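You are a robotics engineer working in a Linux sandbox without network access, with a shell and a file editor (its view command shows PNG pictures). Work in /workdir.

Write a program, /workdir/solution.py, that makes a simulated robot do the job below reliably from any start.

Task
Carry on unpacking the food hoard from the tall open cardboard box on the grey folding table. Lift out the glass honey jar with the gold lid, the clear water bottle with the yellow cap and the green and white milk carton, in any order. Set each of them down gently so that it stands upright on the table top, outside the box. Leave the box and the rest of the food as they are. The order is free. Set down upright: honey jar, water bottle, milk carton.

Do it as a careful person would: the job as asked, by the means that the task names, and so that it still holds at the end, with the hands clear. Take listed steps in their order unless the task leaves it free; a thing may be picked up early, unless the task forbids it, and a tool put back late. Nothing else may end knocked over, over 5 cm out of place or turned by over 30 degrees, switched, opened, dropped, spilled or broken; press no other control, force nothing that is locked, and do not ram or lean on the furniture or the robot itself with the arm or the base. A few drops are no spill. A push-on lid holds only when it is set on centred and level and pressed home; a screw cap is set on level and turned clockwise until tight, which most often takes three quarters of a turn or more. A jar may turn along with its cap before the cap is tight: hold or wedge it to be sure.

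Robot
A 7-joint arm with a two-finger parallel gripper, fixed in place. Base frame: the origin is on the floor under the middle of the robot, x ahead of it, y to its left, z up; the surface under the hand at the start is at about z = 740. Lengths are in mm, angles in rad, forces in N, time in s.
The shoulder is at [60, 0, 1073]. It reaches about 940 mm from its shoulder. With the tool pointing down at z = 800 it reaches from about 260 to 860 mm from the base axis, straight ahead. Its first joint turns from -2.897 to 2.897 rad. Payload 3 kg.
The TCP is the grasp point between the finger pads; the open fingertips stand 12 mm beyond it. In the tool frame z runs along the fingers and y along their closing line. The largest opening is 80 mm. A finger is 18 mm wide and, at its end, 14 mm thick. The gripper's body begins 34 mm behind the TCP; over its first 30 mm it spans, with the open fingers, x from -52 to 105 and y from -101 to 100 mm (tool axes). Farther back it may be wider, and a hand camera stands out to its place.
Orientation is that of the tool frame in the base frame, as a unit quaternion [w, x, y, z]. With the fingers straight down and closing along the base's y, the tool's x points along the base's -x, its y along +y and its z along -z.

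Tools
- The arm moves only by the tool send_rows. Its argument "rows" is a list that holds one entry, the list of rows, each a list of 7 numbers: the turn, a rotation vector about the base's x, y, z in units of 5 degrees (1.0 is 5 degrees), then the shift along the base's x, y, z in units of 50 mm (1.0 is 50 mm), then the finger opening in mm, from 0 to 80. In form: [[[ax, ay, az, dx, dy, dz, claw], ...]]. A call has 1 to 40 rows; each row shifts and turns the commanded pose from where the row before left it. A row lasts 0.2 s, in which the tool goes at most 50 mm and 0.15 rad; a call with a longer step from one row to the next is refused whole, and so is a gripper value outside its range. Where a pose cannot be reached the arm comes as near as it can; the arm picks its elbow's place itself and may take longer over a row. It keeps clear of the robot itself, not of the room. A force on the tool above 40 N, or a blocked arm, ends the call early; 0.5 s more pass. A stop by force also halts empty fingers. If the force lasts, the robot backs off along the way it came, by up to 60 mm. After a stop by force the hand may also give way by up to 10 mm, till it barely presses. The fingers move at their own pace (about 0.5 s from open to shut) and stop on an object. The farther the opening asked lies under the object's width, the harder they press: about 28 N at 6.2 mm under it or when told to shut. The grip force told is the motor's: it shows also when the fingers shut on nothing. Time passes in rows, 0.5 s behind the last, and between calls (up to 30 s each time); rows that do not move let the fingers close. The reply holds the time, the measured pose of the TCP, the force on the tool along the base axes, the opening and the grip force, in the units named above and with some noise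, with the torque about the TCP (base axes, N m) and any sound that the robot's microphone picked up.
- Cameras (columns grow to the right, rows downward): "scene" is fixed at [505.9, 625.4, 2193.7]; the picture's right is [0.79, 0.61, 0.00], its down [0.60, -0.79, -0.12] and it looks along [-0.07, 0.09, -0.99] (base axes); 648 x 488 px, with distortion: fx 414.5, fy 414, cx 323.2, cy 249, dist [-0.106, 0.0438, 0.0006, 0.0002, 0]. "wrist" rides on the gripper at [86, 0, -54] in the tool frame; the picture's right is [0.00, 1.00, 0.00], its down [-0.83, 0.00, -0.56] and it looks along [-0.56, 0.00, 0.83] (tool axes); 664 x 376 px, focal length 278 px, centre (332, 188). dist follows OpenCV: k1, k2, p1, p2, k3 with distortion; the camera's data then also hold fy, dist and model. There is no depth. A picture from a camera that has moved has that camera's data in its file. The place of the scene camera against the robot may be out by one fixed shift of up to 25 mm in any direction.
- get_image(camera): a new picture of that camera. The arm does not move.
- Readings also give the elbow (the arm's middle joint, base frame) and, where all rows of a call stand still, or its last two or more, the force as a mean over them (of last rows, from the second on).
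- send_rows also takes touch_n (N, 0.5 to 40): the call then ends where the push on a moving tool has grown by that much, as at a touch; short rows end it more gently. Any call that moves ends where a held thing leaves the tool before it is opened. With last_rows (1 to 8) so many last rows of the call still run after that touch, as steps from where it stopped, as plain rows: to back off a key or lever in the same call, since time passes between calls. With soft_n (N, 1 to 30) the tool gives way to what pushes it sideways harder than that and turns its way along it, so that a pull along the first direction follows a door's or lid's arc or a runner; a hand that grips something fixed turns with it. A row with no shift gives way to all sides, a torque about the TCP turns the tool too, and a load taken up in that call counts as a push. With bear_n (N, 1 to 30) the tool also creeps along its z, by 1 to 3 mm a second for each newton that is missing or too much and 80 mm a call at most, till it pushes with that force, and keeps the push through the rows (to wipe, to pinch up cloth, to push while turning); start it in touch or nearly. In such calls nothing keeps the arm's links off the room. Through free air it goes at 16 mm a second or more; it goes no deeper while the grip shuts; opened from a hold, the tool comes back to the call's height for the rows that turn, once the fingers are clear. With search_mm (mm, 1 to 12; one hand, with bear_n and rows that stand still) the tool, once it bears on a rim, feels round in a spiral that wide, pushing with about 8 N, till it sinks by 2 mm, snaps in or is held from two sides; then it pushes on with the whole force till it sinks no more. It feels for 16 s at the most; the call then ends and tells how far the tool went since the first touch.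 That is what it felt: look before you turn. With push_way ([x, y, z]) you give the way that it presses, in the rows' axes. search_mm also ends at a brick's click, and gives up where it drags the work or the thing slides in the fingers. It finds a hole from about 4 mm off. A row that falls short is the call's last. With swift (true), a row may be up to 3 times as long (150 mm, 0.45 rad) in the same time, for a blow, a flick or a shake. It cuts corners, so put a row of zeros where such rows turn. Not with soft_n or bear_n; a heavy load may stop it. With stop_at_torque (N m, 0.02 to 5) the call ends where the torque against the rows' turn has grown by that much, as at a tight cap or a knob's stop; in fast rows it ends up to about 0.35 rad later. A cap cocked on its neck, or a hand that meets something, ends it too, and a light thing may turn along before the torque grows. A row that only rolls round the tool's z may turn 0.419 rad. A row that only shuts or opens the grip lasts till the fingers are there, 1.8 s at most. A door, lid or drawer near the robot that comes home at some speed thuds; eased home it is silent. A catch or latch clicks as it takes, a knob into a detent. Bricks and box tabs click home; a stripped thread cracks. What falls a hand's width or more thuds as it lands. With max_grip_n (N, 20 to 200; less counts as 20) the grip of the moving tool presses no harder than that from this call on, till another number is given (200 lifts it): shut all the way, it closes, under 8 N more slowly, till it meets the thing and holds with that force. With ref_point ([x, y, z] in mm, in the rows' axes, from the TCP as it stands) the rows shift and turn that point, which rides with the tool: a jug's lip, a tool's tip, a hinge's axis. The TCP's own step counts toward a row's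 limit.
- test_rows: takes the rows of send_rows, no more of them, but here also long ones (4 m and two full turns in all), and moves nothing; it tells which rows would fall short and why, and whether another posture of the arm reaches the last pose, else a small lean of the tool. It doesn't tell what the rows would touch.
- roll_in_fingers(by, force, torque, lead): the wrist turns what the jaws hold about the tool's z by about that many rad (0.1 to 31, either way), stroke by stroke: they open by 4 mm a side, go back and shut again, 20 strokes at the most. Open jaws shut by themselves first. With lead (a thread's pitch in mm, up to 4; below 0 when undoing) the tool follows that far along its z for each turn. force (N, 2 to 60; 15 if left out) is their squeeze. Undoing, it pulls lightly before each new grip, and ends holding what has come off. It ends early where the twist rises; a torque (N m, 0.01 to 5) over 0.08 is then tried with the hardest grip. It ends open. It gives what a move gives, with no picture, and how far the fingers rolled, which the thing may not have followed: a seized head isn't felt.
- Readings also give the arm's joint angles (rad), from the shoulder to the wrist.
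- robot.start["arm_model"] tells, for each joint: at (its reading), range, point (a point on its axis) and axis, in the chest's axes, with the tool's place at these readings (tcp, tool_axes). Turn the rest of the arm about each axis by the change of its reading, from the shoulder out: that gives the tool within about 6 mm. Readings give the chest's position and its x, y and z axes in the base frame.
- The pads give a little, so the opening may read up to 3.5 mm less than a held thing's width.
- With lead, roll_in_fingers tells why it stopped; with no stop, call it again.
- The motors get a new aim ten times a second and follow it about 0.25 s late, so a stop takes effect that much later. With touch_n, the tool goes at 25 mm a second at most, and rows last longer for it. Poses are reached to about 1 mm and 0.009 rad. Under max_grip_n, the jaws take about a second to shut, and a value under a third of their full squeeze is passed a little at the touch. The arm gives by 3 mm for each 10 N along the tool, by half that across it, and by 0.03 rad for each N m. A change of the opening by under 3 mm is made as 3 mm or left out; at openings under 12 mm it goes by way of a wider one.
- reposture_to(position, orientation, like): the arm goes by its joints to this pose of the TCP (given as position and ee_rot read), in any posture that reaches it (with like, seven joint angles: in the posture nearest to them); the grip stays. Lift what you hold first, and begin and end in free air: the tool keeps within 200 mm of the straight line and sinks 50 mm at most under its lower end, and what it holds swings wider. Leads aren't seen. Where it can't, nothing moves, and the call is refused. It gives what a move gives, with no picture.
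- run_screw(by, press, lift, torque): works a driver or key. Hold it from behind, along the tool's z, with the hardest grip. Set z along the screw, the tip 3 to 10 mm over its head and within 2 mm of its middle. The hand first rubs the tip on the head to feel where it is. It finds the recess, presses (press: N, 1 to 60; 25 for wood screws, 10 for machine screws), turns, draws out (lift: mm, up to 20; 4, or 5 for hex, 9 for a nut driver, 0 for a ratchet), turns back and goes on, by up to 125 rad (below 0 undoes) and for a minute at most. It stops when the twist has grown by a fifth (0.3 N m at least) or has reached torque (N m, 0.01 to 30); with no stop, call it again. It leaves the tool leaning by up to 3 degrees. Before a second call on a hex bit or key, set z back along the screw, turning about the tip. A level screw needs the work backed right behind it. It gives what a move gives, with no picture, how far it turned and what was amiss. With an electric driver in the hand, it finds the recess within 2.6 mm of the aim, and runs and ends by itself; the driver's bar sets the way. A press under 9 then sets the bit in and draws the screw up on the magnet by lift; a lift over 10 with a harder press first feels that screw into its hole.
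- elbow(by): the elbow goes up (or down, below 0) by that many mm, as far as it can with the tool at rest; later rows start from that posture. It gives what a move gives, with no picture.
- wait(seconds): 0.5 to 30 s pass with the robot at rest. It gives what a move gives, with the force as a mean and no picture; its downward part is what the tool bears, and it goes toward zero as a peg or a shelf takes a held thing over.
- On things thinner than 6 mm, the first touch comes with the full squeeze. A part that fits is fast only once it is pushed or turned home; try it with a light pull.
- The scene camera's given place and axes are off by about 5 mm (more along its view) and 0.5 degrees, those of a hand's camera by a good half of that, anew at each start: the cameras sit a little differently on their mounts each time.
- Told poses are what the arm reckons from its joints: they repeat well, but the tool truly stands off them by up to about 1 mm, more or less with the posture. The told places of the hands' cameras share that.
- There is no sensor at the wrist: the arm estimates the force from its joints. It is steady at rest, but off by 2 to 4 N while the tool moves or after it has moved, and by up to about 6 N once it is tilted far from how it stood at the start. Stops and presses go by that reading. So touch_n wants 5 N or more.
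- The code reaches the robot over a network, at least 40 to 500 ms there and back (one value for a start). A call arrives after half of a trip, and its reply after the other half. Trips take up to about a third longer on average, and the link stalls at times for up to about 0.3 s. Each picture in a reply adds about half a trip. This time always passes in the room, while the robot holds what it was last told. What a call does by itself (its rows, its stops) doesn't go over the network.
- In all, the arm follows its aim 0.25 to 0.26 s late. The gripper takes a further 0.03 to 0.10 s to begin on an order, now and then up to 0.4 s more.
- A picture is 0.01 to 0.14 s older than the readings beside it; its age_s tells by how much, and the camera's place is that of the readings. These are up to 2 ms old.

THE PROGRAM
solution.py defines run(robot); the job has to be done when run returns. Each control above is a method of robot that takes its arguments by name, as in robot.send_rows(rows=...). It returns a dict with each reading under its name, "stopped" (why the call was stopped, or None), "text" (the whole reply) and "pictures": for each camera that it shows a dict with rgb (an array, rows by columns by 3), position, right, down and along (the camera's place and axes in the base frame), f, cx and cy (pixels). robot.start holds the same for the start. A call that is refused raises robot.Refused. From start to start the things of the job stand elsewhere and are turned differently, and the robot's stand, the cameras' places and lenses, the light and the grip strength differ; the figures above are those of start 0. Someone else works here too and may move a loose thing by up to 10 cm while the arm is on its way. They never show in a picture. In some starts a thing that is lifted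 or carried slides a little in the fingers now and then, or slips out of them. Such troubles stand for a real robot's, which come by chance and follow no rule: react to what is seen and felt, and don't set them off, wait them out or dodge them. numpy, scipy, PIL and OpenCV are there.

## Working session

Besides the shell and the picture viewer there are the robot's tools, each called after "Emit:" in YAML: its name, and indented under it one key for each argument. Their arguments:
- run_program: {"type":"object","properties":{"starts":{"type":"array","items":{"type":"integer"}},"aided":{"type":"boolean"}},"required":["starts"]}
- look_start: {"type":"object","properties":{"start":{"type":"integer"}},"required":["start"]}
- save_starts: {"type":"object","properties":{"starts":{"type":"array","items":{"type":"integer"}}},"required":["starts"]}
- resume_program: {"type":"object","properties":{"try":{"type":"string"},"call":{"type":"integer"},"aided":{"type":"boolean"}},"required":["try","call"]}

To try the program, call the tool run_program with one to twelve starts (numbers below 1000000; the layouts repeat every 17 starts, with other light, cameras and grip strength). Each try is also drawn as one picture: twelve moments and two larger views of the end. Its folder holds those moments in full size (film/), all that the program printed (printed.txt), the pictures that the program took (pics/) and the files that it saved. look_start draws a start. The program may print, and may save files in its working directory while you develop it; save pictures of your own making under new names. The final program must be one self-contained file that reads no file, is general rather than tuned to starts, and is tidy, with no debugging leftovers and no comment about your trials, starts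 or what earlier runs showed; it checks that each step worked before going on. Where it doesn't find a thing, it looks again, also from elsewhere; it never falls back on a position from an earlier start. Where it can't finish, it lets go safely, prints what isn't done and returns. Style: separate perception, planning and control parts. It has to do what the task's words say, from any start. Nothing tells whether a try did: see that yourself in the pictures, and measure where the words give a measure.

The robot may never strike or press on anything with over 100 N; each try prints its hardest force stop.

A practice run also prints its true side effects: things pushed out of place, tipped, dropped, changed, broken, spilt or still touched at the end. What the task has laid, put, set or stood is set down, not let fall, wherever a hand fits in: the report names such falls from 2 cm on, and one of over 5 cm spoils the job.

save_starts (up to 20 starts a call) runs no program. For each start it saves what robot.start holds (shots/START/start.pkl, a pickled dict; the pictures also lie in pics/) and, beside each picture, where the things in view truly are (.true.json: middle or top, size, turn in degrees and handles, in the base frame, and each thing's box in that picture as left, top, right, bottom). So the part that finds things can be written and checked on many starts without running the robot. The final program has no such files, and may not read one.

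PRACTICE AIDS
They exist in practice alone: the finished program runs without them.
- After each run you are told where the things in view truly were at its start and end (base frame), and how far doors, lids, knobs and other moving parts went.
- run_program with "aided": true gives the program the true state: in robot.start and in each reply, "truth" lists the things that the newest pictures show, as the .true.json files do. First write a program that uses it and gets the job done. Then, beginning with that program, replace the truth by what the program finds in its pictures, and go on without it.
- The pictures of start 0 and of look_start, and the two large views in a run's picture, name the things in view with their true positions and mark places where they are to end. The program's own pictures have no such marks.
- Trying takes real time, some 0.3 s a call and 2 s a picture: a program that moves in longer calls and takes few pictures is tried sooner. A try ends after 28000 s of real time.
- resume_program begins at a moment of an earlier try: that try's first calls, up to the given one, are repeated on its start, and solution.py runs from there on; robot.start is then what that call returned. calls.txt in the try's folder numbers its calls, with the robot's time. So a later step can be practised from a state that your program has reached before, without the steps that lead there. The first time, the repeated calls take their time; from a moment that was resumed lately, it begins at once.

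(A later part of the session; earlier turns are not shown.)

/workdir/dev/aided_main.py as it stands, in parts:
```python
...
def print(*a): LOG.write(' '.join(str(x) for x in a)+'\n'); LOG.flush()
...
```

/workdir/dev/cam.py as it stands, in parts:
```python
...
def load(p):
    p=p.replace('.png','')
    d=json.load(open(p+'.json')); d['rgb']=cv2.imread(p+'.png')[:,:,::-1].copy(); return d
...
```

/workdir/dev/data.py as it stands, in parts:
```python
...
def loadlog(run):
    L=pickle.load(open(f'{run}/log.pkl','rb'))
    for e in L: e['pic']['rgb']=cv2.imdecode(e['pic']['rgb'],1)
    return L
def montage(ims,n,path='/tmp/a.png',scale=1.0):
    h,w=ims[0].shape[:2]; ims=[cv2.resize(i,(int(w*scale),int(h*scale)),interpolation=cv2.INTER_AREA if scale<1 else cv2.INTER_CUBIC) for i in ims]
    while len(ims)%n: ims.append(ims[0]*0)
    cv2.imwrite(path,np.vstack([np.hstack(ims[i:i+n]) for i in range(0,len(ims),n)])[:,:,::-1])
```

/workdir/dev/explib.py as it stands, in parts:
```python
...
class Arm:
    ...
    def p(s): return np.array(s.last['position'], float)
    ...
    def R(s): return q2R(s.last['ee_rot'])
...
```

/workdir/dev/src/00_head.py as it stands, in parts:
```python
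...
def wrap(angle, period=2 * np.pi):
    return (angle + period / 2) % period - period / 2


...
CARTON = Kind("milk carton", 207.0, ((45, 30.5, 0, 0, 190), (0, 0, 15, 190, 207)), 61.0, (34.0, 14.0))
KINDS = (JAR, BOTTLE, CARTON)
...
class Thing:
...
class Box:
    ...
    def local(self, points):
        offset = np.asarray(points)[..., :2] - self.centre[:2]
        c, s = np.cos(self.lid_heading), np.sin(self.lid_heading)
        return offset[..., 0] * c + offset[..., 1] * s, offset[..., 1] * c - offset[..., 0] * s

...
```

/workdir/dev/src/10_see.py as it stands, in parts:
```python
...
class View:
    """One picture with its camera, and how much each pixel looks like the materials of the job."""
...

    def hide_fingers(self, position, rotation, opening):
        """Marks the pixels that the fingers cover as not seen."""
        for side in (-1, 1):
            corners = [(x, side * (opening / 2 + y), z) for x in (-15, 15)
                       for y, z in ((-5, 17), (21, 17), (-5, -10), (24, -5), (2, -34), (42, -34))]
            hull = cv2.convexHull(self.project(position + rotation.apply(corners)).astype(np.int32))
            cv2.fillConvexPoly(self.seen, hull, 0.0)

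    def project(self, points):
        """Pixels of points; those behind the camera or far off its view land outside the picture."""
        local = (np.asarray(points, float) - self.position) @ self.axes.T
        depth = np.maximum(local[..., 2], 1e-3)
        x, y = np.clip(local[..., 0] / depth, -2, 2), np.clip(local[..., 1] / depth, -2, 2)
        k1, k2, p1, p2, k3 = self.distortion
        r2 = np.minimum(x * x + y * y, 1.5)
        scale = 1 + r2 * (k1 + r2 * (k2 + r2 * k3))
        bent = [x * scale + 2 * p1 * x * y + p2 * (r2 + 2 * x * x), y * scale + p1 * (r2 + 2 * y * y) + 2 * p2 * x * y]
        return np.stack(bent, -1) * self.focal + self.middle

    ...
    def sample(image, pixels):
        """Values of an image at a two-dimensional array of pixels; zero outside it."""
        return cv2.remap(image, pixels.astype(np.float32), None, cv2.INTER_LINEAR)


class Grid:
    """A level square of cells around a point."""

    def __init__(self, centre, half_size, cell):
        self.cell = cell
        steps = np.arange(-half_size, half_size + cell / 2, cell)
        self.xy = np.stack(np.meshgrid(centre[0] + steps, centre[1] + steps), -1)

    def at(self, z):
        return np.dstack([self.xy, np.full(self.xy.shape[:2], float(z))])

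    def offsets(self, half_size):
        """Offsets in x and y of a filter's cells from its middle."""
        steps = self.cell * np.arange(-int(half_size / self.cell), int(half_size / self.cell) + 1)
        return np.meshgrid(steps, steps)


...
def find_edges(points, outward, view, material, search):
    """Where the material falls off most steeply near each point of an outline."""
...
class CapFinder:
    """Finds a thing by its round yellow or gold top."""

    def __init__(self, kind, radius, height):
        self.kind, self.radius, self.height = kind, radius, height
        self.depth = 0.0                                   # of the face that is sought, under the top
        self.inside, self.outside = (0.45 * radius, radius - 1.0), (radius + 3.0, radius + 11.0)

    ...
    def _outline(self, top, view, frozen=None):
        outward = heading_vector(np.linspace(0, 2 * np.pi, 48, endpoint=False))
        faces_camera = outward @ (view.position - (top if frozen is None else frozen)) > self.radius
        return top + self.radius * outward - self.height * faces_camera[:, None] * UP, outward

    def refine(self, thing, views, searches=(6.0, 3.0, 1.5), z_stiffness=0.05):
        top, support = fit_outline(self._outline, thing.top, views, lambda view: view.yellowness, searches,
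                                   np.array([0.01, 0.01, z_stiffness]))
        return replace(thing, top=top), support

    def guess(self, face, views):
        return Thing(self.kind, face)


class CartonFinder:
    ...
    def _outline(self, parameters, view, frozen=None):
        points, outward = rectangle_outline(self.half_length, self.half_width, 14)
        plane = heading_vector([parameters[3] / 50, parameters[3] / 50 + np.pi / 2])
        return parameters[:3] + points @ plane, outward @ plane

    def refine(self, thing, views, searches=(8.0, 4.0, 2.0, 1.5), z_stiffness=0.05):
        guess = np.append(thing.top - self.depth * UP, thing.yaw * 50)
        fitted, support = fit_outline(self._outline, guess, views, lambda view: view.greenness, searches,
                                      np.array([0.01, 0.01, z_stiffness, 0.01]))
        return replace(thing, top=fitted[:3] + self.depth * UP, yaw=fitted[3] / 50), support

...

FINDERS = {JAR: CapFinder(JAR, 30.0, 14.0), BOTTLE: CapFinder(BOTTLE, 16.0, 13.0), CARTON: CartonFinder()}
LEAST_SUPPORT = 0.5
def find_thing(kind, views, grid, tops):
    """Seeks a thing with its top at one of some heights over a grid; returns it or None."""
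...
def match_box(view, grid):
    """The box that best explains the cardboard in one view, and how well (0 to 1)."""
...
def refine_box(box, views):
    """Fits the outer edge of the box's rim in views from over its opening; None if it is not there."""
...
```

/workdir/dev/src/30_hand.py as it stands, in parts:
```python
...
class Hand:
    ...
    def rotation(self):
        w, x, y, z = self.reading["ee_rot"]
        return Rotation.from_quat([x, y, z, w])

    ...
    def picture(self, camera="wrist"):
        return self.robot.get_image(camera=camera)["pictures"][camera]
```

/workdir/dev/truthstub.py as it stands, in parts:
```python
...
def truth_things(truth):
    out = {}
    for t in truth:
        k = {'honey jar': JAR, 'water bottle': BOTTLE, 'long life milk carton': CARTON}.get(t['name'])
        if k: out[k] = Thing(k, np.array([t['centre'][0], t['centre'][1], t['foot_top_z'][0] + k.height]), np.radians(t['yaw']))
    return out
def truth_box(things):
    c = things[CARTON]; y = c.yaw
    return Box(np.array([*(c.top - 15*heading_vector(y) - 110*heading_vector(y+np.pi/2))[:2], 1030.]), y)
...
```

```bash
cd /workdir; cat dev/aided_main.py dev/truthstub.py dev/testsee.py dev/data.py
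```

```text
import json, pickle
CAM = np.array([86.,0,-54]); DOWN = np.radians(34.0)
def look_pose(arm, cam):
    cam = np.array(cam, float)
    while True:
        h = arm.bearing(cam); p = np.array([*cam, h, DOWN]); p[:3] -= tool_axes(p) @ CAM
        if arm.reaches(p)[0]: return p
        cam -= 10*heading_vector(h)
LOG=open('log.txt','w')
def print(*a): LOG.write(' '.join(str(x) for x in a)+'\n'); LOG.flush()
np.set_printoptions(suppress=True)
def run(robot):
    arm = ArmModel(robot.start); hand = Hand(robot, arm); pl = Planner(arm)
    th = truth_things(robot.start['truth']); box = truth_box(th); table = TruthTable(robot.start['truth'], box)
    log = []
    def snap(tag, cam='wrist'):
        r = robot.get_image(camera=cam); pic = dict(r['pictures'][cam]); pic['rgb'] = cv2.imencode('.png', pic['rgb'])[1]
        log.append(dict(tag=tag, cam=cam, pic=pic, truth=r['truth'], position=hand.reading['position'], ee_rot=hand.reading['ee_rot'], opening=hand.reading['opening']))
        return r['truth']
    def tt(truth, kind):
        n = {JAR:'honey jar', BOTTLE:'water bottle', CARTON:'long life milk carton'}[kind]
        for t in truth:
            if t['name']==n: return t
    def show(tag, kind, stop=None):
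        t = tt(hand.reading['truth'], kind); r = hand.reading
        if t: print('  ', tag, 'tcp', r['position'], 'rel', np.round(np.array(t['centre'])-hand.position), 'tilt', t['tilt'], 'open', r['opening'], r['gripper_force'], 'F', r['wrist_force'], 't', r['time_s'], (stop or '')[:150], r.get('sound',''), r.get('heard',''))
        else: print('  ', tag, 'unseen', r['position'], r['opening'], stop)
    p = hand.pose; hand.move(shifted(p, max(0, 1250-p[2])*UP))
    mid = box.centre + 70*heading_vector(box.lid_heading); side = heading_vector(box.lid_heading+np.pi/2)
    for tag, c in [('A', mid+350*UP), ('B', box.centre+250*UP+90*side), ('C', box.centre+250*UP-90*side)]:
        s = hand.move(look_pose(arm, c)); truth = snap(tag)
        if s: print('STOP', s)
    waiting = [th[k] for k in KINDS]; standing = []
    seq = pl.sequence(waiting, box, standing, table)
    hand.move(look_pose(arm, [*seq[0].place[:2], 1380])); snap('D'); snap('D','scene')
    tries = 0
    while seq and tries < 8:
        T = seq[0]; tries += 1
        g = T.grasp; k = g.thing.kind
        print(k.name, np.round(g.pose,2), np.round(T.place))
        hand.move(look_pose(arm, [*g.thing.top[:2], 1250])); truth = snap('close:'+k.name)
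        now = truth_things(truth).get(k)
        if now is None or np.linalg.norm(now.top-g.thing.top) > 3: print('MOVED', k.name, g.thing.top, tt(truth,k))
        hand.claw = g.opening
        hand.move(shifted(g.pose, HOVER*UP)); truth = snap('hover:'+k.name)
        now = truth_things(truth).get(k)
        if now is None or np.linalg.norm(now.top-g.thing.top) > 3:
            print('MOVED', k.name, g.thing.top, tt(truth,k)); snap('moved','scene'); break
        hand.move(shifted(g.pose, 22*UP), speed=100)
        s = hand.move(shifted(g.pose, -5*UP*g.stops_at_rim), speed=10, touch=6)
        if s: hand.move(shifted(hand.pose, 1.0*UP))
        show('down', k, s)
        hand.grip(0); snap('grip:'+k.name); show('grip', k)
        s = hand.move(shifted(hand.pose, 12*UP), speed=25); show('up12', k, s)
        for f in (0.35, 0.7, 1.0):
            if s: break
            s = hand.move(g.pose + f*(T.route[0]-g.pose), speed=100); show('lift', k, s)
        snap('lifted:'+k.name); snap('lifted:'+k.name, 'scene')
        if not s: s = hand.move(*T.route[1:], speed=150); show('carry', k, s)
        if not s: s = hand.move(shifted(T.place, 30*UP), speed=150); show('lower', k, s)
        snap('low:'+k.name)
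        if s:
            print([l for l in hand.reading['text'].split('\n') if 'sound' in l or 'hear' in l or 'thud' in l]); hand.weight(); show('lost', k); snap('lost','scene'); hand.grip(80); hand.move(shifted(hand.pose, 60*UP)); snap('lost'); show('lost', k); hand.move(shifted(hand.pose, max(0,1150-hand.pose[2])*UP)); continue
        s = hand.move(shifted(T.place, -12*UP), speed=8, touch=7); show('touch', k, s and 'touch')
        hand.grip(80); hand.move(shifted(hand.pose, HOVER*UP), speed=100); snap('placed:'+k.name); show('placed', k)
        hand.move(T.route[-1]); seq = seq[1:]
    pickle.dump(log, open('log.pkl','wb'))

# ---- development only ----
def truth_things(truth):
    out = {}
    for t in truth:
        k = {'honey jar': JAR, 'water bottle': BOTTLE, 'long life milk carton': CARTON}.get(t['name'])
        if k: out[k] = Thing(k, np.array([t['centre'][0], t['centre'][1], t['foot_top_z'][0] + k.height]), np.radians(t['yaw']))
    return out
def truth_box(things):
    c = things[CARTON]; y = c.yaw
    return Box(np.array([*(c.top - 15*heading_vector(y) - 110*heading_vector(y+np.pi/2))[:2], 1030.]), y)
class TruthTable:
    def __init__(s, truth, box):
        t = [x for x in truth if x['name']=='folding table'][0]
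        g = np.stack(np.meshgrid(np.arange(-900,1000,20.), np.arange(-1000,1000,20.)),-1).reshape(-1,2)
        P = np.column_stack([g, np.full(len(g),760.)])[:,None]; z=np.zeros((1,3))
        y = np.radians(t['yaw'])
        inside = -clearance(P, z, [prism(t['top'], y, 590-60, 350-60, 60, -1e4, 1e4)])
        tray = box.centre - 370*heading_vector(box.lid_heading) + 50*heading_vector(box.lid_heading+np.pi/2)
        d = clearance(P, z, [prism(tray, box.lid_heading, 65, 95, 0, 0, 1e4), prism(box.centre+70*heading_vector(box.lid_heading), box.lid_heading, 150, 160, 0, 0, 1e4)])
        s.g, s.room = g, np.minimum(inside, d)
    def spots(s, room):
        k = s.room > room
        return s.g[k], s.room[k]
import sys, time, glob
sys.path.insert(0,'dev')
from data import *
exec(''.join(open(f).read() for f in ['dev/src/00_head.py','dev/src/10_see.py','dev/src/20_plan.py','dev/truthstub.py']))
np.set_printoptions(suppress=True, precision=1, linewidth=200)
def mkview(e):
    v=View(e['pic'])
    if e['cam']=='wrist':
        w,x,y,z=e['ee_rot']; v.hide_fingers(np.array(e['position']),Rotation.from_quat([x,y,z,w]),e['opening'])
    return v
def tool(e,d):
    w,x,y,z=e['ee_rot']; return Rotation.from_quat([x,y,z,w]).inv().apply(d)
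if __name__=='__main__':
  for r in sorted(glob.glob('runs/00[89]_*')):
    L=loadlog(r); d={}
    for e in L: d.setdefault((e['tag'],e['cam']),e)
    V=[mkview(d[k,'wrist']) for k in 'ABC']; th=truth_things(d['A','wrist']['truth']); tb=truth_box(th)
    t=time.time(); box,sc=match_box(V[0],Grid(V[0].position,400,8)); b2=refine_box(box,V)
    s='%s box %.2f %s %.1f | '%(r[5:],sc,b2.centre-tb.centre,np.degrees(wrap(b2.lid_heading-tb.lid_heading)))
    for k in KINDS:
        f=find_thing(k,V,Grid(b2.centre,200,3),np.arange(1000,1100,8))
        if f is None: s+='None | '; continue
        sup=FINDERS[k].refine(f,V)[1]
        s+='%s %.2f '%(f.top-th[k].top,sup)+('%.1f'%np.degrees(wrap(f.yaw-th[k].yaw,np.pi)) if k is CARTON else '')+' | '
    print(s,'%.1fs'%(time.time()-t))
import pickle, cv2, glob, numpy as np
def loadlog(run):
    L=pickle.load(open(f'{run}/log.pkl','rb'))
    for e in L: e['pic']['rgb']=cv2.imdecode(e['pic']['rgb'],1)
    return L
def montage(ims,n,path='/tmp/a.png',scale=1.0):
    h,w=ims[0].shape[:2]; ims=[cv2.resize(i,(int(w*scale),int(h*scale)),interpolation=cv2.INTER_AREA if scale<1 else cv2.INTER_CUBIC) for i in ims]
    while len(ims)%n: ims.append(ims[0]*0)
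    cv2.imwrite(path,np.vstack([np.hstack(ims[i:i+n]) for i in range(0,len(ims),n)])[:,:,::-1])
```

```bash
cd /workdir; python dev/testsee.py; cat > /tmp/v.py <<'E'
import sys; sys.path.insert(0,'dev')
from testsee import *
L=loadlog('runs/009_start2'); print([ (e['tag'],e['cam']) for e in L])
d={}
for e in L: d.setdefault((e['tag'],e['cam']),e)
for t in d['A','wrist']['truth']: print(t)
montage([d[k,'wrist']['pic']['rgb'] for k in ['A','B','C','D']],2)
E
python /tmp/v.py
```

```text
008_start0 box 0.82 [-0.8 -5.4 -2.5] 1.6 | [-2.6 -0.9 -4.8] 0.73  | [-1.6 -0.7 -3.9] 0.94  | [-0.5 -1.   2.4] 0.82 -1.6 |  1.7s
008_start1 box 0.81 [-1.6 -4.2 -0.7] 1.2 | [-2.4  0.9 -5.3] 0.69  | [-1.2 -0.2 -1.8] 0.93  | [-0.1 -1.2  5.2] 0.80 -0.2 |  1.6s
008_start6 box 0.80 [ 0.4 -3.1 -3.1] 1.2 | [-0.2  1.4 -4.8] 0.70  | [ 0.9  0.2 -1.2] 0.90  | [ 2.5 -0.9  4.2] 0.88 -1.9 |  1.6s
009_start0 box 0.82 [-1.  -5.3 -2.7] 1.6 | [-2.7 -0.7 -5.1] 0.69  | [-1.6 -0.6 -3.8] 0.90  | [-0.7 -0.8  2.4] 0.85 -1.8 |  1.6s
009_start2 box 0.82 [ 3.5 -4.3 -2.5] 1.3 | [-2.4 -0.9 -5.6] 0.75  | [-0.3 -0.8 -3.2] 0.90  | [ 0.6 -0.5  2.6] 0.80 -2.1 |  1.6s
009_start4 box 0.80 [-1.7 -0.1 -1.2] 1.1 | [-1.4  2.5 -0.2] 0.78  | [-0.2  1.5  1.3] 0.97  | [1.2 0.8 6.2] 0.89 -1.5 |  1.6s
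009_start5 box 0.80 [ 3.4  0.9 -8. ] 1.1 | [ 3.6  2.5 -6.7] 0.76  | [ 4.6  1.8 -4.9] 0.94  | [ 6.8  1.5 -0.9] 0.83 -0.5 |  1.6s
009_start6 box 0.81 [ 0.7 -4.1 -2. ] 1.2 | [-0.2  1.2 -4.3] 0.69  | [ 0.8  0.2 -1.1] 0.90  | [ 2.5 -1.   4. ] 0.86 -1.6 |  1.6s
009_start7 box 0.78 [ 1.  -5.3 -3.5] 0.5 | [ 1.6 -2.8 -0.6] 0.61  | [ 1.8 -1.1  2.6] 0.78  | [ 4.4 -2.7  5.9] 0.80 -0.5 |  1.6s
[('A', 'wrist'), ('B', 'wrist'), ('C', 'wrist'), ('D', 'wrist'), ('D', 'scene'), ('close:honey jar', 'wrist'), ('hover:honey jar', 'wrist'), ('grip:honey jar', 'wrist'), ('lifted:honey jar', 'wrist'), ('lifted:honey jar', 'scene'), ('low:honey jar', 'wrist'), ('placed:honey jar', 'wrist'), ('close:water bottle', 'wrist'), ('hover:water bottle', 'wrist'), ('grip:water bottle', 'wrist'), ('lifted:water bottle', 'wrist'), ('lifted:water bottle', 'scene'), ('low:water bottle', 'wrist'), ('placed:water bottle', 'wrist'), ('close:milk carton', 'wrist'), ('hover:milk carton', 'wrist'), ('grip:milk carton', 'wrist'), ('lifted:milk carton', 'wrist'), ('lifted:milk carton', 'scene'), ('low:milk carton', 'wrist'), ('placed:milk carton', 'wrist')]
{'name': 'honey jar', 'centre': [-12.0, 737.0, 1011.0], 'size': [70.0, 70.0, 96.0], 'yaw': -90.0, 'tilt': 0, 'foot_top_z': [963.0, 1059.0]}
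{'name': 'folding table', 'top': [-155.0, 890.0, 740.0], 'size': [1180.0, 700.0], 'yaw': -90.0}
{'name': 'water bottle', 'centre': [105.0, 757.0, 960.0], 'size': [64.0, 64.0, 213.0], 'yaw': -90.0, 'tilt': 0, 'foot_top_z': [853.0, 1066.0]}
{'name': 'long life milk carton', 'centre': [173.0, 717.0, 955.0], 'size': [90.0, 61.0, 203.0], 'yaw': -90.0, 'tilt': 0, 'foot_top_z': [853.0, 1056.0]}
{'name': 'cardboard box lid', 'centre': [58.0, 590.0, 1029.0], 'handles': [[-85.0, 540.0, 1028.0]], 'moves': 'turns', 'axis': [1.0, 0.0, 0.0], 'pivot': [63.0, 658.0, 1030.0], 'now': 180.1, 'shut_open': [0.0, 180.0]}
{'name': 'tuck flap', 'centre': [51.0, 517.0, 1047.0], 'moves': 'turns', 'axis': [1.0, 0.0, 0.0], 'pivot': [63.0, 520.0, 1030.0], 'now': 3.0, 'shut_open': [0.0, 90.0]}
{'name': 'lid', 'centre': [105.0, 757.0, 1063.0], 'size': [32.0, 32.0, 13.0], 'yaw': -90.0, 'tilt': 0, 'foot_top_z': [1057.0, 1070.0]}
{'name': 'lid', 'centre': [-12.0, 737.0, 1056.0], 'size': [60.0, 59.0, 14.0], 'yaw': -90.0, 'tilt': 0, 'foot_top_z': [1049.0, 1063.0]}
{'name': 'lid', 'centre': [173.0, 717.0, 1054.0], 'size': [27.0, 27.0, 11.0], 'yaw': -90.0, 'tilt': 0, 'foot_top_z': [1049.0, 1060.0]}
{'name': 'locking tongue', 'centre': [65.0, 830.0, 1017.0], 'handles': [[43.0, 832.0, 1021.0]], 'moves': 'turns', 'axis': [1.0, 0.0, 0.0], 'pivot': [65.0, 830.0, 1003.0], 'now': -6.0, 'shut_open': [0.0, 60.0]}
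{'name': 'locking tab', 'centre': [65.0, 818.0, 1001.0], 'handles': [[38.0, 820.0, 1001.0]], 'moves': 'turns', 'axis': [1.0, 0.0, 0.0], 'pivot': [65.0, 806.0, 1003.0], 'now': -0.0, 'shut_open': [0.0, 90.0]}
{'name': 'can of kidney beans', 'centre': [-13.0, 743.0, 908.0], 'size': [75.0, 75.0, 110.0], 'yaw': 20.0, 'tilt': 0, 'foot_top_z': [853.0, 963.0]}
{'name': 'tall cardboard box', 'centre': [63.0, 732.0, 885.0], 'size': [148.0, 312.0, 290.0], 'yaw': -90.0, 'tilt': 0, 'foot_top_z': [740.0, 1030.0]}
```

View /tmp/a.png

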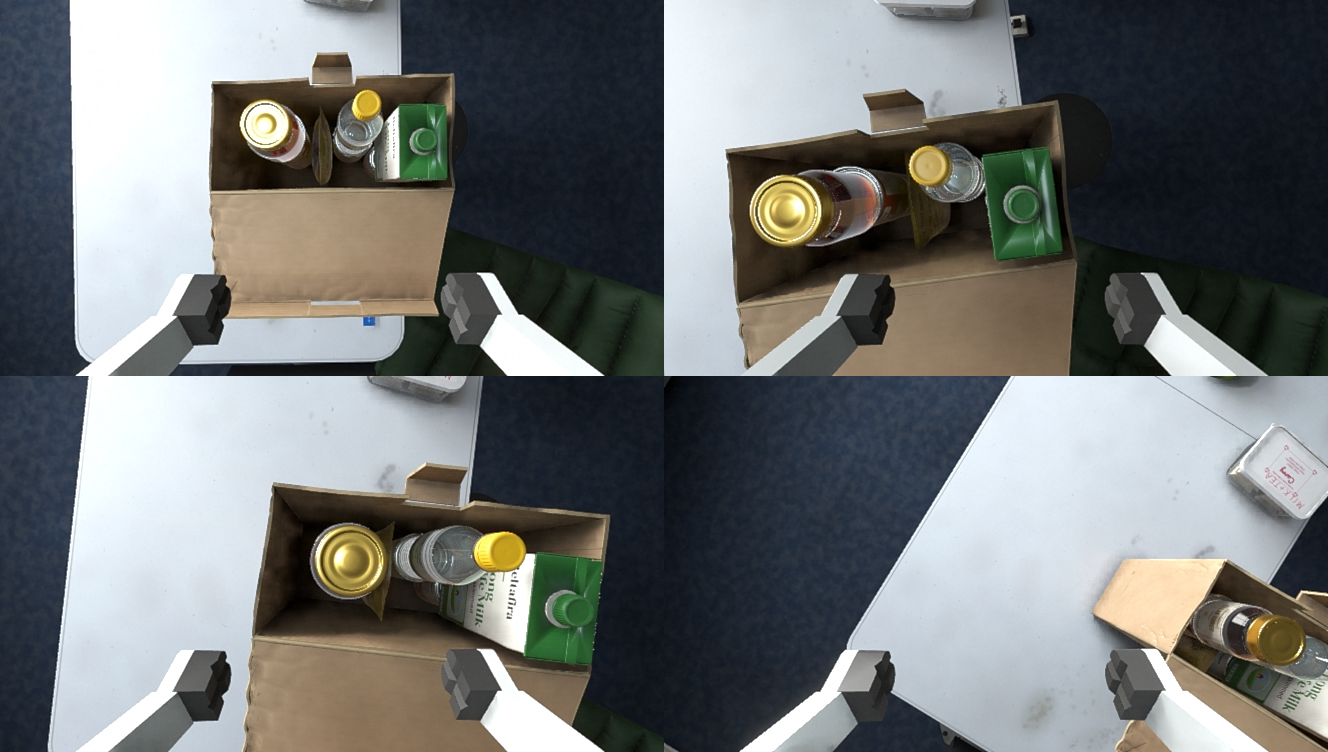

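```bash
cd /workdir; cat > /tmp/v.py <<'E'
import sys; sys.path.insert(0,'dev')
from testsee import *
import pickle
ims=[]
for n in [0,1,2,4,5,6,7,20,33,47,58,70]:
    s=pickle.load(open(f'shots/{n}/start.pkl','rb')); p=s['pictures']['wrist']
    v=View(p); w,x,y,z=s['ee_rot']; R=Rotation.from_quat([x,y,z,w]); P=np.array(s['position'])
    print(n,p['rgb'].shape,p['f'],p['cx'],p['cy'],p.get('dist'),R.inv().apply(v.position-P),R.inv().apply(v.axes[2]).round(3).tolist(),s['opening'])
    c=v.project(P+R.apply([[0,-40,0],[0,40,0]]))
    im=p['rgb']; row=[]
    for k in (0,1):
        u,w_=c[k].astype(int); 
        M=np.array([[3,0,-(c[k][0]-35-(25 if k==0 else -25)*0.6)*3],[0,3,-(c[k][1]-45)*3]])
        row.append(cv2.warpAffine(im,M,(210,270),flags=cv2.INTER_CUBIC))
    ims.append(np.hstack(row))
montage(ims,4)
E
python /tmp/v.py
```

```text
0 (376, 664, 3) 277.7 332.0 188.0 None [ 86.4  -0.6 -54.6] [-0.563, -0.002, 0.827] 79.9
1 (376, 664, 3) 277.7 332.0 188.0 None [ 86.7   0.5 -54.8] [-0.561, -0.0, 0.828] 80.0
2 (376, 664, 3) 277.7 332.0 188.0 None [ 86.5   0.6 -54.5] [-0.563, 0.0, 0.827] 79.9
4 (376, 664, 3) 277.7 332.0 188.0 None [ 85.6   0.4 -54.8] [-0.562, 0.0, 0.827] 80.0
5 (376, 664, 3) 277.7 332.0 188.0 None [ 85.6   0.1 -54.6] [-0.563, -0.001, 0.826] 79.9
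6 (376, 664, 3) 277.7 332.0 188.0 None [ 86.8  -0.4 -54.4] [-0.563, 0.0, 0.826] 79.9
7 (376, 664, 3) 277.7 332.0 188.0 None [ 86.7   0.4 -54.5] [-0.562, 0.002, 0.827] 80.0
20 (376, 664, 3) 277.7 332.0 188.0 None [ 86.6  -0.5 -54.2] [-0.562, 0.001, 0.827] 80.1
33 (376, 664, 3) 277.7 332.0 188.0 None [ 87.    0.1 -54.4] [-0.561, 0.001, 0.828] 80.0
47 (376, 664, 3) 277.7 332.0 188.0 None [ 86.7  -0.2 -54.5] [-0.561, 0.0, 0.828] 80.0
58 (376, 664, 3) 277.7 332.0 188.0 None [ 87.    0.1 -54.9] [-0.562, 0.0, 0.827] 80.1
70 (376, 664, 3) 277.7 332.0 188.0 None [ 85.4   0.3 -54.3] [-0.562, 0.0, 0.827] 80.0
```

View /tmp/a.png

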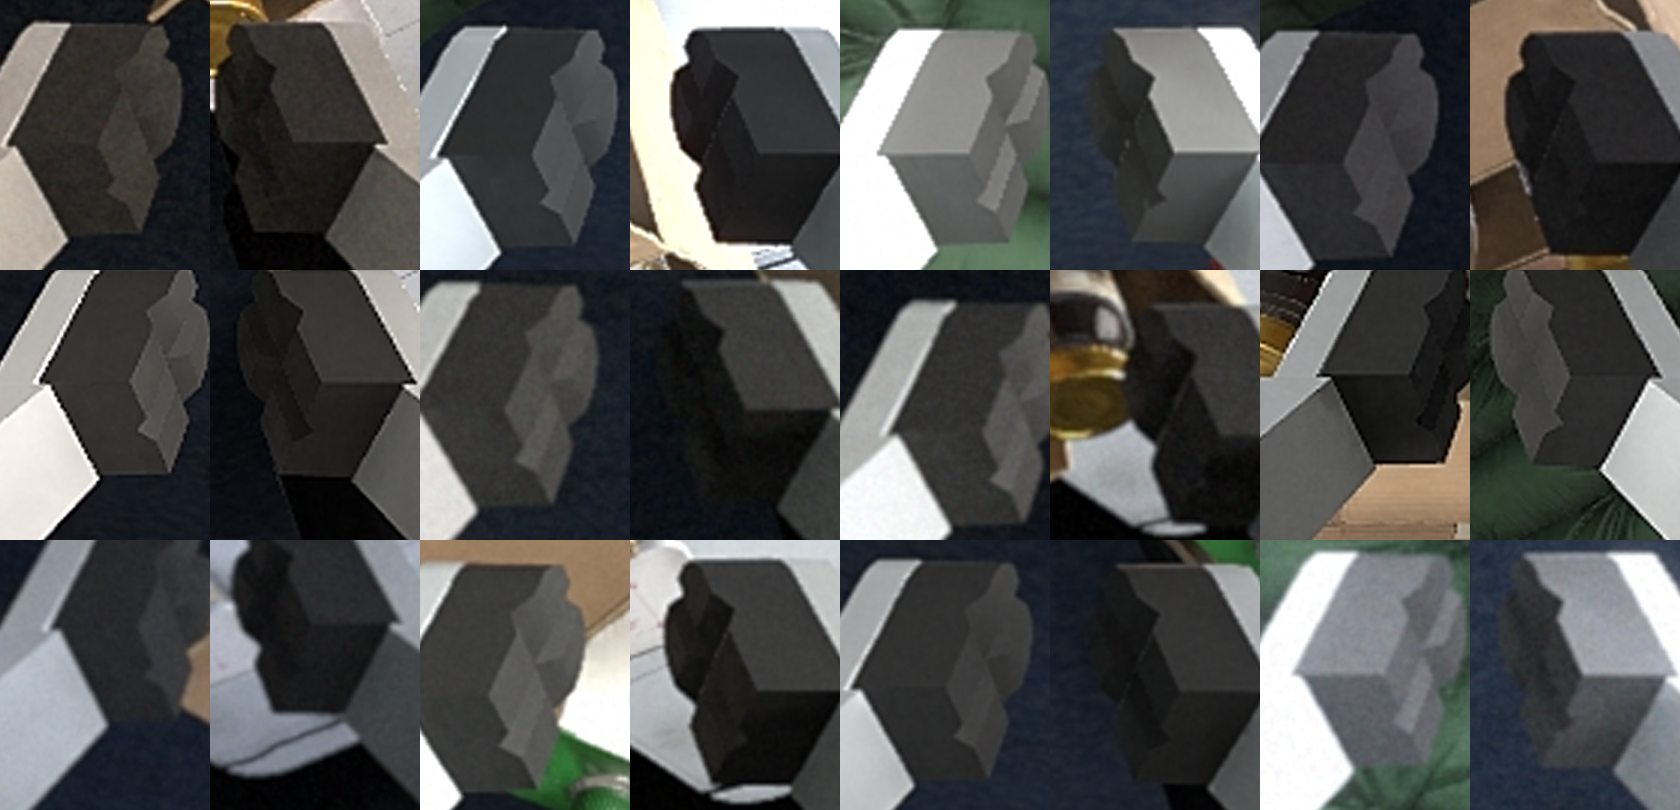

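```bash
cd /workdir; cat > /tmp/v.py <<'E'
import sys; sys.path.insert(0,'dev')
from testsee import *
import pickle
np.set_printoptions(precision=2)
def load(n):
    s=pickle.load(open(f'shots/{n}/start.pkl','rb')); p=s['pictures']['wrist']
    v=View(p); w,x,y,z=s['ee_rot']; return v,np.array(s['position']),Rotation.from_quat([x,y,z,w]),s['opening']
v,P,R,o=load(0)
c=v.project(P+R.apply([[0,-40,0],[0,40,0]]))
def back(px):
    d=np.append((np.array(px)-v.middle)/v.focal,1)@v.axes; d=R.inv().apply(d); o=R.inv().apply(v.position-P)
    return o+d*(10-o[0])/d[0]
L=np.array([back(np.array(q)/3+[c[0][0]-50,c[0][1]-45]) for q in [(66,29),(12,138),(22,152),(66,234)]])
Rr=np.array([back(np.array(q)/3+[c[1][0]-20,c[1][1]-45]) for q in [(118,29),(172,138),(163,152),(122,230)]])
print(L,Rr)
seg=(L*[1,-1,1]+Rr)/2; seg[:,1]-=40
def shift(v,P,R,o,seg):
    pts=np.concatenate([np.linspace(seg[0],seg[1],10),np.linspace(seg[2],seg[3],10)])
    pts=np.concatenate([(pts+[0,o/2,0])*[1,s,1] for s in (-1,1)]); out=np.sign(pts[:,1:2])*[0,0.5,0]
    img=np.log(v.value+20)
    best=np.zeros(3)
    for step in (1.0,0.2):
        g=best+step*np.array(list(itertools.product(range(-8,9),repeat=3)))
        a=View.sample(img,v.project(P+R.apply(pts+out)-(g@R.as_matrix().T)[:,None])); b=View.sample(img,v.project(P+R.apply(pts-out)-(g@R.as_matrix().T)[:,None]))
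        sc=np.sqrt(np.clip((a-b).reshape(len(g),4,10).mean(2),0,None)).mean(1); best=g[np.argmax(sc)]
    return best,sc.max()
D=[load(n) for n in range(77)]
S=[shift(*d,seg) for d in D]; sh=np.array([s[0] for s in S]); sc=np.array([s[1] for s in S])
print(sh.mean(0),sh.std(0),np.abs(sh-sh.mean(0)).max(0),np.sort(sc)[:8],np.median(sc))
told=np.array([d[2].inv().apply(d[0].position-d[1]) for d in D]); print(told.mean(0),told.std(0))
print(np.corrcoef(np.column_stack([told,sh]).T)[:3,3:])
print('seg',seg-sh.mean(0))
for n in [0,1,2,4,5,6,7]: print(n,sh[n]-sh.mean(0),sc[n])
E
python /tmp/v.py
```

```text
[[ 10.   -49.4    6.59]
 [ 10.   -49.02  -6.68]
 [ 10.   -47.33  -8.15]
 [ 10.   -39.62 -16.  ]] [[ 10.    46.42   6.6 ]
 [ 10.    46.29  -6.61]
 [ 10.    44.72  -8.1 ]
 [ 10.    37.59 -15.6 ]]
[-1.09 -0.13 -0.52] [2.51 1.81 2.73] [8.09 5.07 6.32] [0.58 0.64 0.69 0.7  0.76 0.79 0.8  0.85] 0.9179529
[ 86.29   0.06 -54.5 ] [0.49 0.48 0.21]
[[-0.31 -0.05  0.1 ]
 [ 0.07 -0.38  0.04]
 [ 0.19  0.06 -0.36]]
seg [[ 11.09   8.04   7.11]
 [ 11.09   7.79  -6.13]
 [ 11.09   6.16  -7.61]
 [ 11.09  -1.26 -15.29]]
0 [0.89 1.53 0.52] 0.9783955
1 [-1.11 -1.47  2.72] 0.96241117
2 [ 0.69 -2.07  1.52] 0.7023439
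4 [-2.51 -0.07  4.32] 0.94046813
5 [-1.11 -1.47 -1.28] 1.004701
6 [-3.31  0.53  2.52] 0.9088507
7 [-1.11 -4.87  3.72] 0.90402085
```

```bash
cd /workdir; python - <<'E'
s=open('dev/src/10_see.py').read()
old=s[s.index('    def hide_fingers'):s.index('    def project(self, points):')]
s=s.replace(old,'')
new='''class WristCamera:
    """Makes views of the hand's pictures; where the fingers appear tells how the camera sits on its mount."""

    # Ends of the two seams between a finger's white shank and its dark pad: x, y beyond the pad's face, z.
    SEAMS = np.array([[(11.1, 8.0, 7.1), (11.1, 7.8, -6.1)], [(11.1, 6.2, -7.6), (11.1, -1.3, -15.3)]])
    FINGER = [(x, y, z) for x in (-15, 15) for y, z in ((-5, 17), (21, 17), (-5, -10), (24, -5), (2, -34), (42, -34))]
    MOST_SIGHTINGS = 7

    def __init__(self):
        self._offsets = []

    @staticmethod
    def _on_fingers(points, side, position, rotation, opening):
        return position + rotation.apply((np.reshape(points, (-1, 3)) + [0, opening / 2, 0]) * [1, side, 1])

    def _offset(self, view, position, rotation, opening):
        """The shift of the camera (tool axes) that lays the seams on the edges in the picture."""
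        seams = np.linspace(self.SEAMS[:, 0], self.SEAMS[:, 1], 10, axis=1)
        white, dark = [np.concatenate([self._on_fingers(seams + [0, beside, 0], side, position, rotation, opening)
                                       for side in (-1, 1)]) for beside in (0.5, -0.5)]
        shade, offset = np.log(view.value + 20), np.zeros(3)
        for step, count in ((1.0, 10), (0.25, 5)):
            trials = offset + step * np.array(list(itertools.product(range(-count, count + 1), repeat=3)))
            shifts = rotation.apply(trials)[:, None]
            contrast = view.sample(shade, view.project(white - shifts)) - view.sample(shade, view.project(dark - shifts))
            offset = trials[np.argmax(np.sqrt(np.maximum(contrast.reshape(-1, 4, 10).mean(2), 0)).sum(1))]
        return offset

    def calibrate(self, picture, position, rotation, opening):
        if len(self._offsets) < self.MOST_SIGHTINGS:
            self._offsets.append(self._offset(View(picture), position, rotation, opening))

    def view(self, picture, position, rotation, opening):
        view = View(picture)
        view.position += rotation.apply(np.median(self._offsets, axis=0))
        for side in (-1, 1):
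            finger = view.project(self._on_fingers(self.FINGER, side, position, rotation, opening))
            cv2.fillConvexPoly(view.seen, cv2.convexHull(finger.astype(np.int32)), 0.0)
        return view


class Grid:'''
s=s.replace('class Grid:',new,1)
open('dev/src/10_see.py','w').write(s)
E
cat > dev/testsee.py <<'E'
import sys, time, glob
sys.path.insert(0,'dev')
from data import *
exec(''.join(open(f).read() for f in ['dev/src/00_head.py','dev/src/10_see.py','dev/src/20_plan.py','dev/truthstub.py']))
np.set_printoptions(suppress=True, precision=1, linewidth=200)
def args(e):
    w,x,y,z=e['ee_rot']; return e['pic'],np.array(e['position']),Rotation.from_quat([x,y,z,w]),e['opening']
def load(r):
    L=loadlog(r); d={}
    for e in L: d.setdefault((e['tag'],e['cam']),e)
    cam=WristCamera()
    for k in 'ABCD': cam.calibrate(*args(d[k,'wrist']))
    return d,cam
def tool(e,d):
    w,x,y,z=e['ee_rot']; return Rotation.from_quat([x,y,z,w]).inv().apply(d)
if __name__=='__main__':
  for r in sorted(glob.glob('runs/00[89]_*')):
    d,cam=load(r)
    V=[cam.view(*args(d[k,'wrist'])) for k in 'ABC']; th=truth_things(d['A','wrist']['truth']); tb=truth_box(th)
    t=time.time(); box,sc=match_box(V[0],Grid(V[0].position,400,8)); b2=refine_box(box,V)
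    s='%s sd %s box %.2f %s %.1f | '%(r[5:],np.std(cam._offsets,0),sc,np.array([*tb.local(b2.centre),b2.centre[2]-1030]),np.degrees(wrap(b2.lid_heading-tb.lid_heading)))
    for k in KINDS:
        f=find_thing(k,V,Grid(b2.centre,200,3),np.arange(1000,1100,8))
        if f is None: s+='None | '; continue
        sup=FINDERS[k].refine(f,V)[1]
        e=f.top-th[k].top; e[:2]=tb.local(tb.centre+e)
        s+='%s %.2f '%(e,sup)+('%.1f'%np.degrees(wrap(f.yaw-th[k].yaw,np.pi)) if k is CARTON else '')+' | '
    print(s,'%.1fs'%(time.time()-t))
E
python dev/testsee.py
```

```text
008_start0 sd [0.1 0.4 0.2] box 0.82 [ 2.9  3.5 -2.5] 1.5 | [ 0.8 -1.  -5. ] 0.75  | [ 0.  -0.3 -4.1] 0.93  | [-0.5  1.1  2.5] 0.80 -0.8 |  1.3s
008_start1 sd [0.1 0.3 0.2] box 0.82 [ 3.3  2.  -3.4] 1.2 | [ 0.  -2.2 -8.8] 0.69  | [ 0.1 -0.6 -4.6] 0.94  | [-0.  -0.7  4.1] 0.82 0.0 |  1.3s
008_start6 sd [0.  0.3 0.2] box 0.79 [ 2.3  2.2 -6.9] 1.3 | [-0.4 -1.3 -8.4] 0.68  | [-0.3  0.3 -4.9] 0.90  | [-0.7  2.1  0.5] 0.88 -1.9 |  1.2s
009_start0 sd [0.  0.3 0.2] box 0.82 [ 2.8  3.6 -2.6] 1.6 | [ 0.7 -0.9 -5.2] 0.74  | [-0.1 -0.2 -3.9] 0.91  | [-0.5  0.6  2.9] 0.83 -1.8 |  1.3s
009_start2 sd [0.1 0.2 0.1] box 0.82 [ 3.5  2.3 -3.1] 1.3 | [-0.1 -3.3 -6.2] 0.75  | [-0.1 -1.5 -4.1] 0.94  | [-0.3 -0.3  1.6] 0.82 -2.3 |  1.2s
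009_start4 sd [0.2 0.2 0.2] box 0.79 [ 2.4 -0.8 -5.7] 1.1 | [ 0.2 -2.7 -4.9] 0.77  | [ 0.2 -1.1 -3. ] 0.97  | [-0.4  0.3  1.5] 0.89 -1.5 |  1.3s
009_start5 sd [0.1 0.1 0.1] box 0.80 [ 0.2  0.2 -7.7] 1.1 | [-1.  -0.5 -5.9] 0.72  | [-1.1  0.5 -4. ] 0.94  | [-2.4  1.8  0.2] 0.80 -0.5 |  1.2s
009_start6 sd [0.1 0.2 0.4] box 0.79 [ 2.5  2.7 -7.2] 1.3 | [-0.1 -0.8 -8. ] 0.68  | [-0.1  0.6 -4.7] 0.89  | [-0.5  2.6  0.2] 0.88 -1.6 |  1.2s
009_start7 sd [0.1 0.2 0.2] box 0.79 [ 1.9  0.7 -6.8] 0.9 | [-0.5 -0.7 -4.6] 0.69  | [-0.9 -1.1 -1.2] 0.83  | [-2.   1.5  2.5] 0.82 -0.3 |  1.2s
```

```bash
cd /workdir; cat > /tmp/v.py <<'E'
import sys; sys.path.insert(0,'dev')
from testsee import *
ims=[]
for r in ['runs/009_start2','runs/009_start6']:
    d,cam=load(r); th=truth_things(d['A','wrist']['truth'])
    for k in KINDS:
        for tag in 'ABC':
            v=cam.view(*args(d[tag,'wrist'])); t=th[k]; F=FINDERS[k]
            par=t.top if k.is_round else np.append(t.top-F.depth*UP,t.yaw*50)
            pts,out=F._outline(par,v); px=v.project(pts); c=px.mean(0); S=260/(np.ptp(px,axis=0).max()+24)
            im=cv2.warpAffine(d[tag,'wrist']['pic']['rgb'],np.array([[S,0,130-S*c[0]],[0,S,130-S*c[1]]]),(260,260),flags=cv2.INTER_CUBIC)
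            for p in px: cv2.circle(im,tuple(((p-c)*S+130).round().astype(int).tolist()),1,(255,0,255),-1)
            idx,e,n,_=find_edges(pts,out,v,v.yellowness if k.is_round else v.greenness,3)
            for p in e: cv2.circle(im,tuple(((p-c)*S+130).round().astype(int).tolist()),1,(0,255,255),-1)
            ims.append(im)
montage([ims[i+j] for i in (0,3,6) for j in (0,1,2,9,10,11)],6)
E
python /tmp/v.py
```

```text
(no output)
```

View /tmp/a.png

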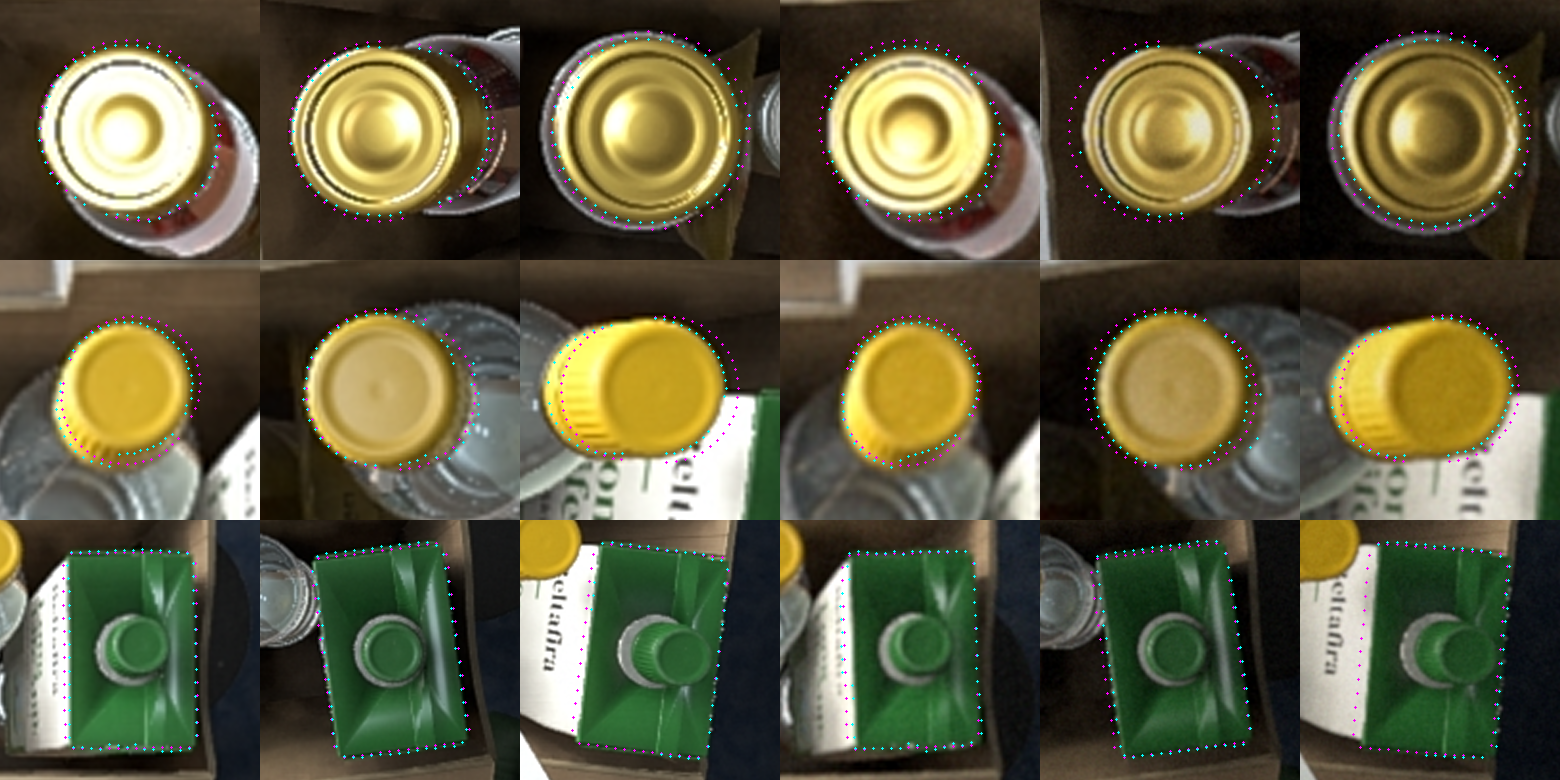

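```bash
cd /workdir; python - <<'E'
s=open('dev/src/10_see.py').read()
s=s.replace('''    def __init__(self, kind, radius, height):
        self.kind, self.radius, self.height = kind, radius, height
        self.depth = 0.0                                   # of the face that is sought, under the top
''','''    def __init__(self, kind, radius, depth, height):
        self.kind, self.radius, self.height = kind, radius, height
        self.depth = depth                                 # of the rounded upper edge, under the top
''')
s=s.replace("return top + self.radius * outward - self.height * faces_camera[:, None] * UP, outward","return top + self.radius * outward - (self.depth + self.height * faces_camera[:, None]) * UP, outward")
s=s.replace("        return Thing(self.kind, face)\n","        return Thing(self.kind, face + self.depth * UP)\n")
s=s.replace("CapFinder(JAR, 30.0, 14.0), BOTTLE: CapFinder(BOTTLE, 16.0, 13.0)","CapFinder(JAR, 29.5, 2.5, 10.0), BOTTLE: CapFinder(BOTTLE, 15.5, 2.0, 11.0)")
open('dev/src/10_see.py','w').write(s)
E
cat > /tmp/v.py <<'E'
import sys; sys.path.insert(0,'dev')
from testsee import *
np.set_printoptions(precision=2)
runs=sorted(glob.glob('runs/00[89]_*')); DD=[load(r) for r in runs]
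for k in KINDS:
    F=FINDERS[k]
    def setp(p):
        if k.is_round: F.radius,F.depth,F.height=p
        else: F.half_length,F.half_width,F.depth=p
    p=np.array([F.radius,F.depth,F.height] if k.is_round else [F.half_length,F.half_width,F.depth])
    def par(t): return t.top if k.is_round else np.append(t.top-F.depth*UP,t.yaw*50)
    for it in range(3):
        E=[]
        for i,(d,cam) in enumerate(DD):
            th=truth_things(d['A','wrist']['truth'])[k]
            V=[cam.view(*args(d[tag,'wrist'])) for tag in ['A','B','C','close:'+k.name,'hover:'+k.name] if (tag,'wrist') in d and k in truth_things(d[tag,'wrist']['truth']) and np.linalg.norm(truth_things(d[tag,'wrist']['truth'])[k].top-th.top)<1.5]
            f,_=F.refine(th,V)
            E.append((th,f,[(v,)+find_edges(*F._outline(par(f),v),v,v.yellowness if k.is_round else v.greenness,2) for v in V]))
        def res(x):
            setp(x[:3]); out=[]
            for i,(th,f,es) in enumerate(E):
                t=replace(f,top=th.top+x[3+3*i:6+3*i])
                for v,idx,px,n,_ in es: out.append(np.sum((v.project(F._outline(par(t),v,par(f))[0][idx])-px)*n,1))
            return np.concatenate(out+[x[3:]*0.6])
        x=optimize.least_squares(res,np.concatenate([p,np.zeros(3*len(E))]),loss='soft_l1',f_scale=0.7).x; p=x[:3]; setp(p)
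    print(k.name,p,np.median(np.abs(res(x))),'\n',x[3:].reshape(-1,3).T, [round(np.degrees(wrap(f.yaw-th.yaw,np.pi)),1) for th,f,_ in E])
E
python /tmp/v.py
```

```text
honey jar [27.99  1.14 16.3 ] 0.5361222261691547 
 [[-0.43 -0.89  0.02 -0.23 -1.18 -0.49  0.61  0.18 -0.26]
 [-0.19  0.32 -0.41 -0.36 -0.1  -0.16  0.01 -0.8   0.47]
 [ 0.33 -1.26 -2.01  0.16  0.54  1.51  0.18 -2.29  1.21]] [np.float64(0.0), np.float64(0.0), np.float64(0.0), np.float64(0.0), np.float64(0.0), np.float64(0.0), np.float64(0.0), np.float64(0.0), np.float64(0.0)]
water bottle [14.94  1.14 18.02] 0.26361495237422533 
 [[-0.3  -0.78  0.1  -0.46 -1.57 -0.79  0.45  0.33 -0.81]
 [ 0.43  0.62  0.51  0.64  0.2   0.77  0.69 -0.26  1.14]
 [-0.49 -0.59 -0.55  0.25 -0.39  0.49  0.68 -0.56  2.71]] [np.float64(0.0), np.float64(0.0), np.float64(0.0), np.float64(0.0), np.float64(0.0), np.float64(0.0), np.float64(0.0), np.float64(0.0), np.float64(0.0)]
milk carton [45.79 29.1  14.96] 0.34040110180047223 
 [[ 0.51  0.16  1.35  0.65 -0.24  0.05  1.32  1.37  0.9 ]
 [ 0.07  0.09 -0.49 -0.21  0.23  0.24  0.56 -0.89  0.53]
 [-0.3  -0.51 -0.7   0.06 -0.23  0.51  0.58 -0.54  2.22]] [np.float64(0.1), np.float64(-0.0), np.float64(-0.0), np.float64(0.0), np.float64(0.0), np.float64(0.0), np.float64(-0.0), np.float64(-0.1), np.float64(0.3)]
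```

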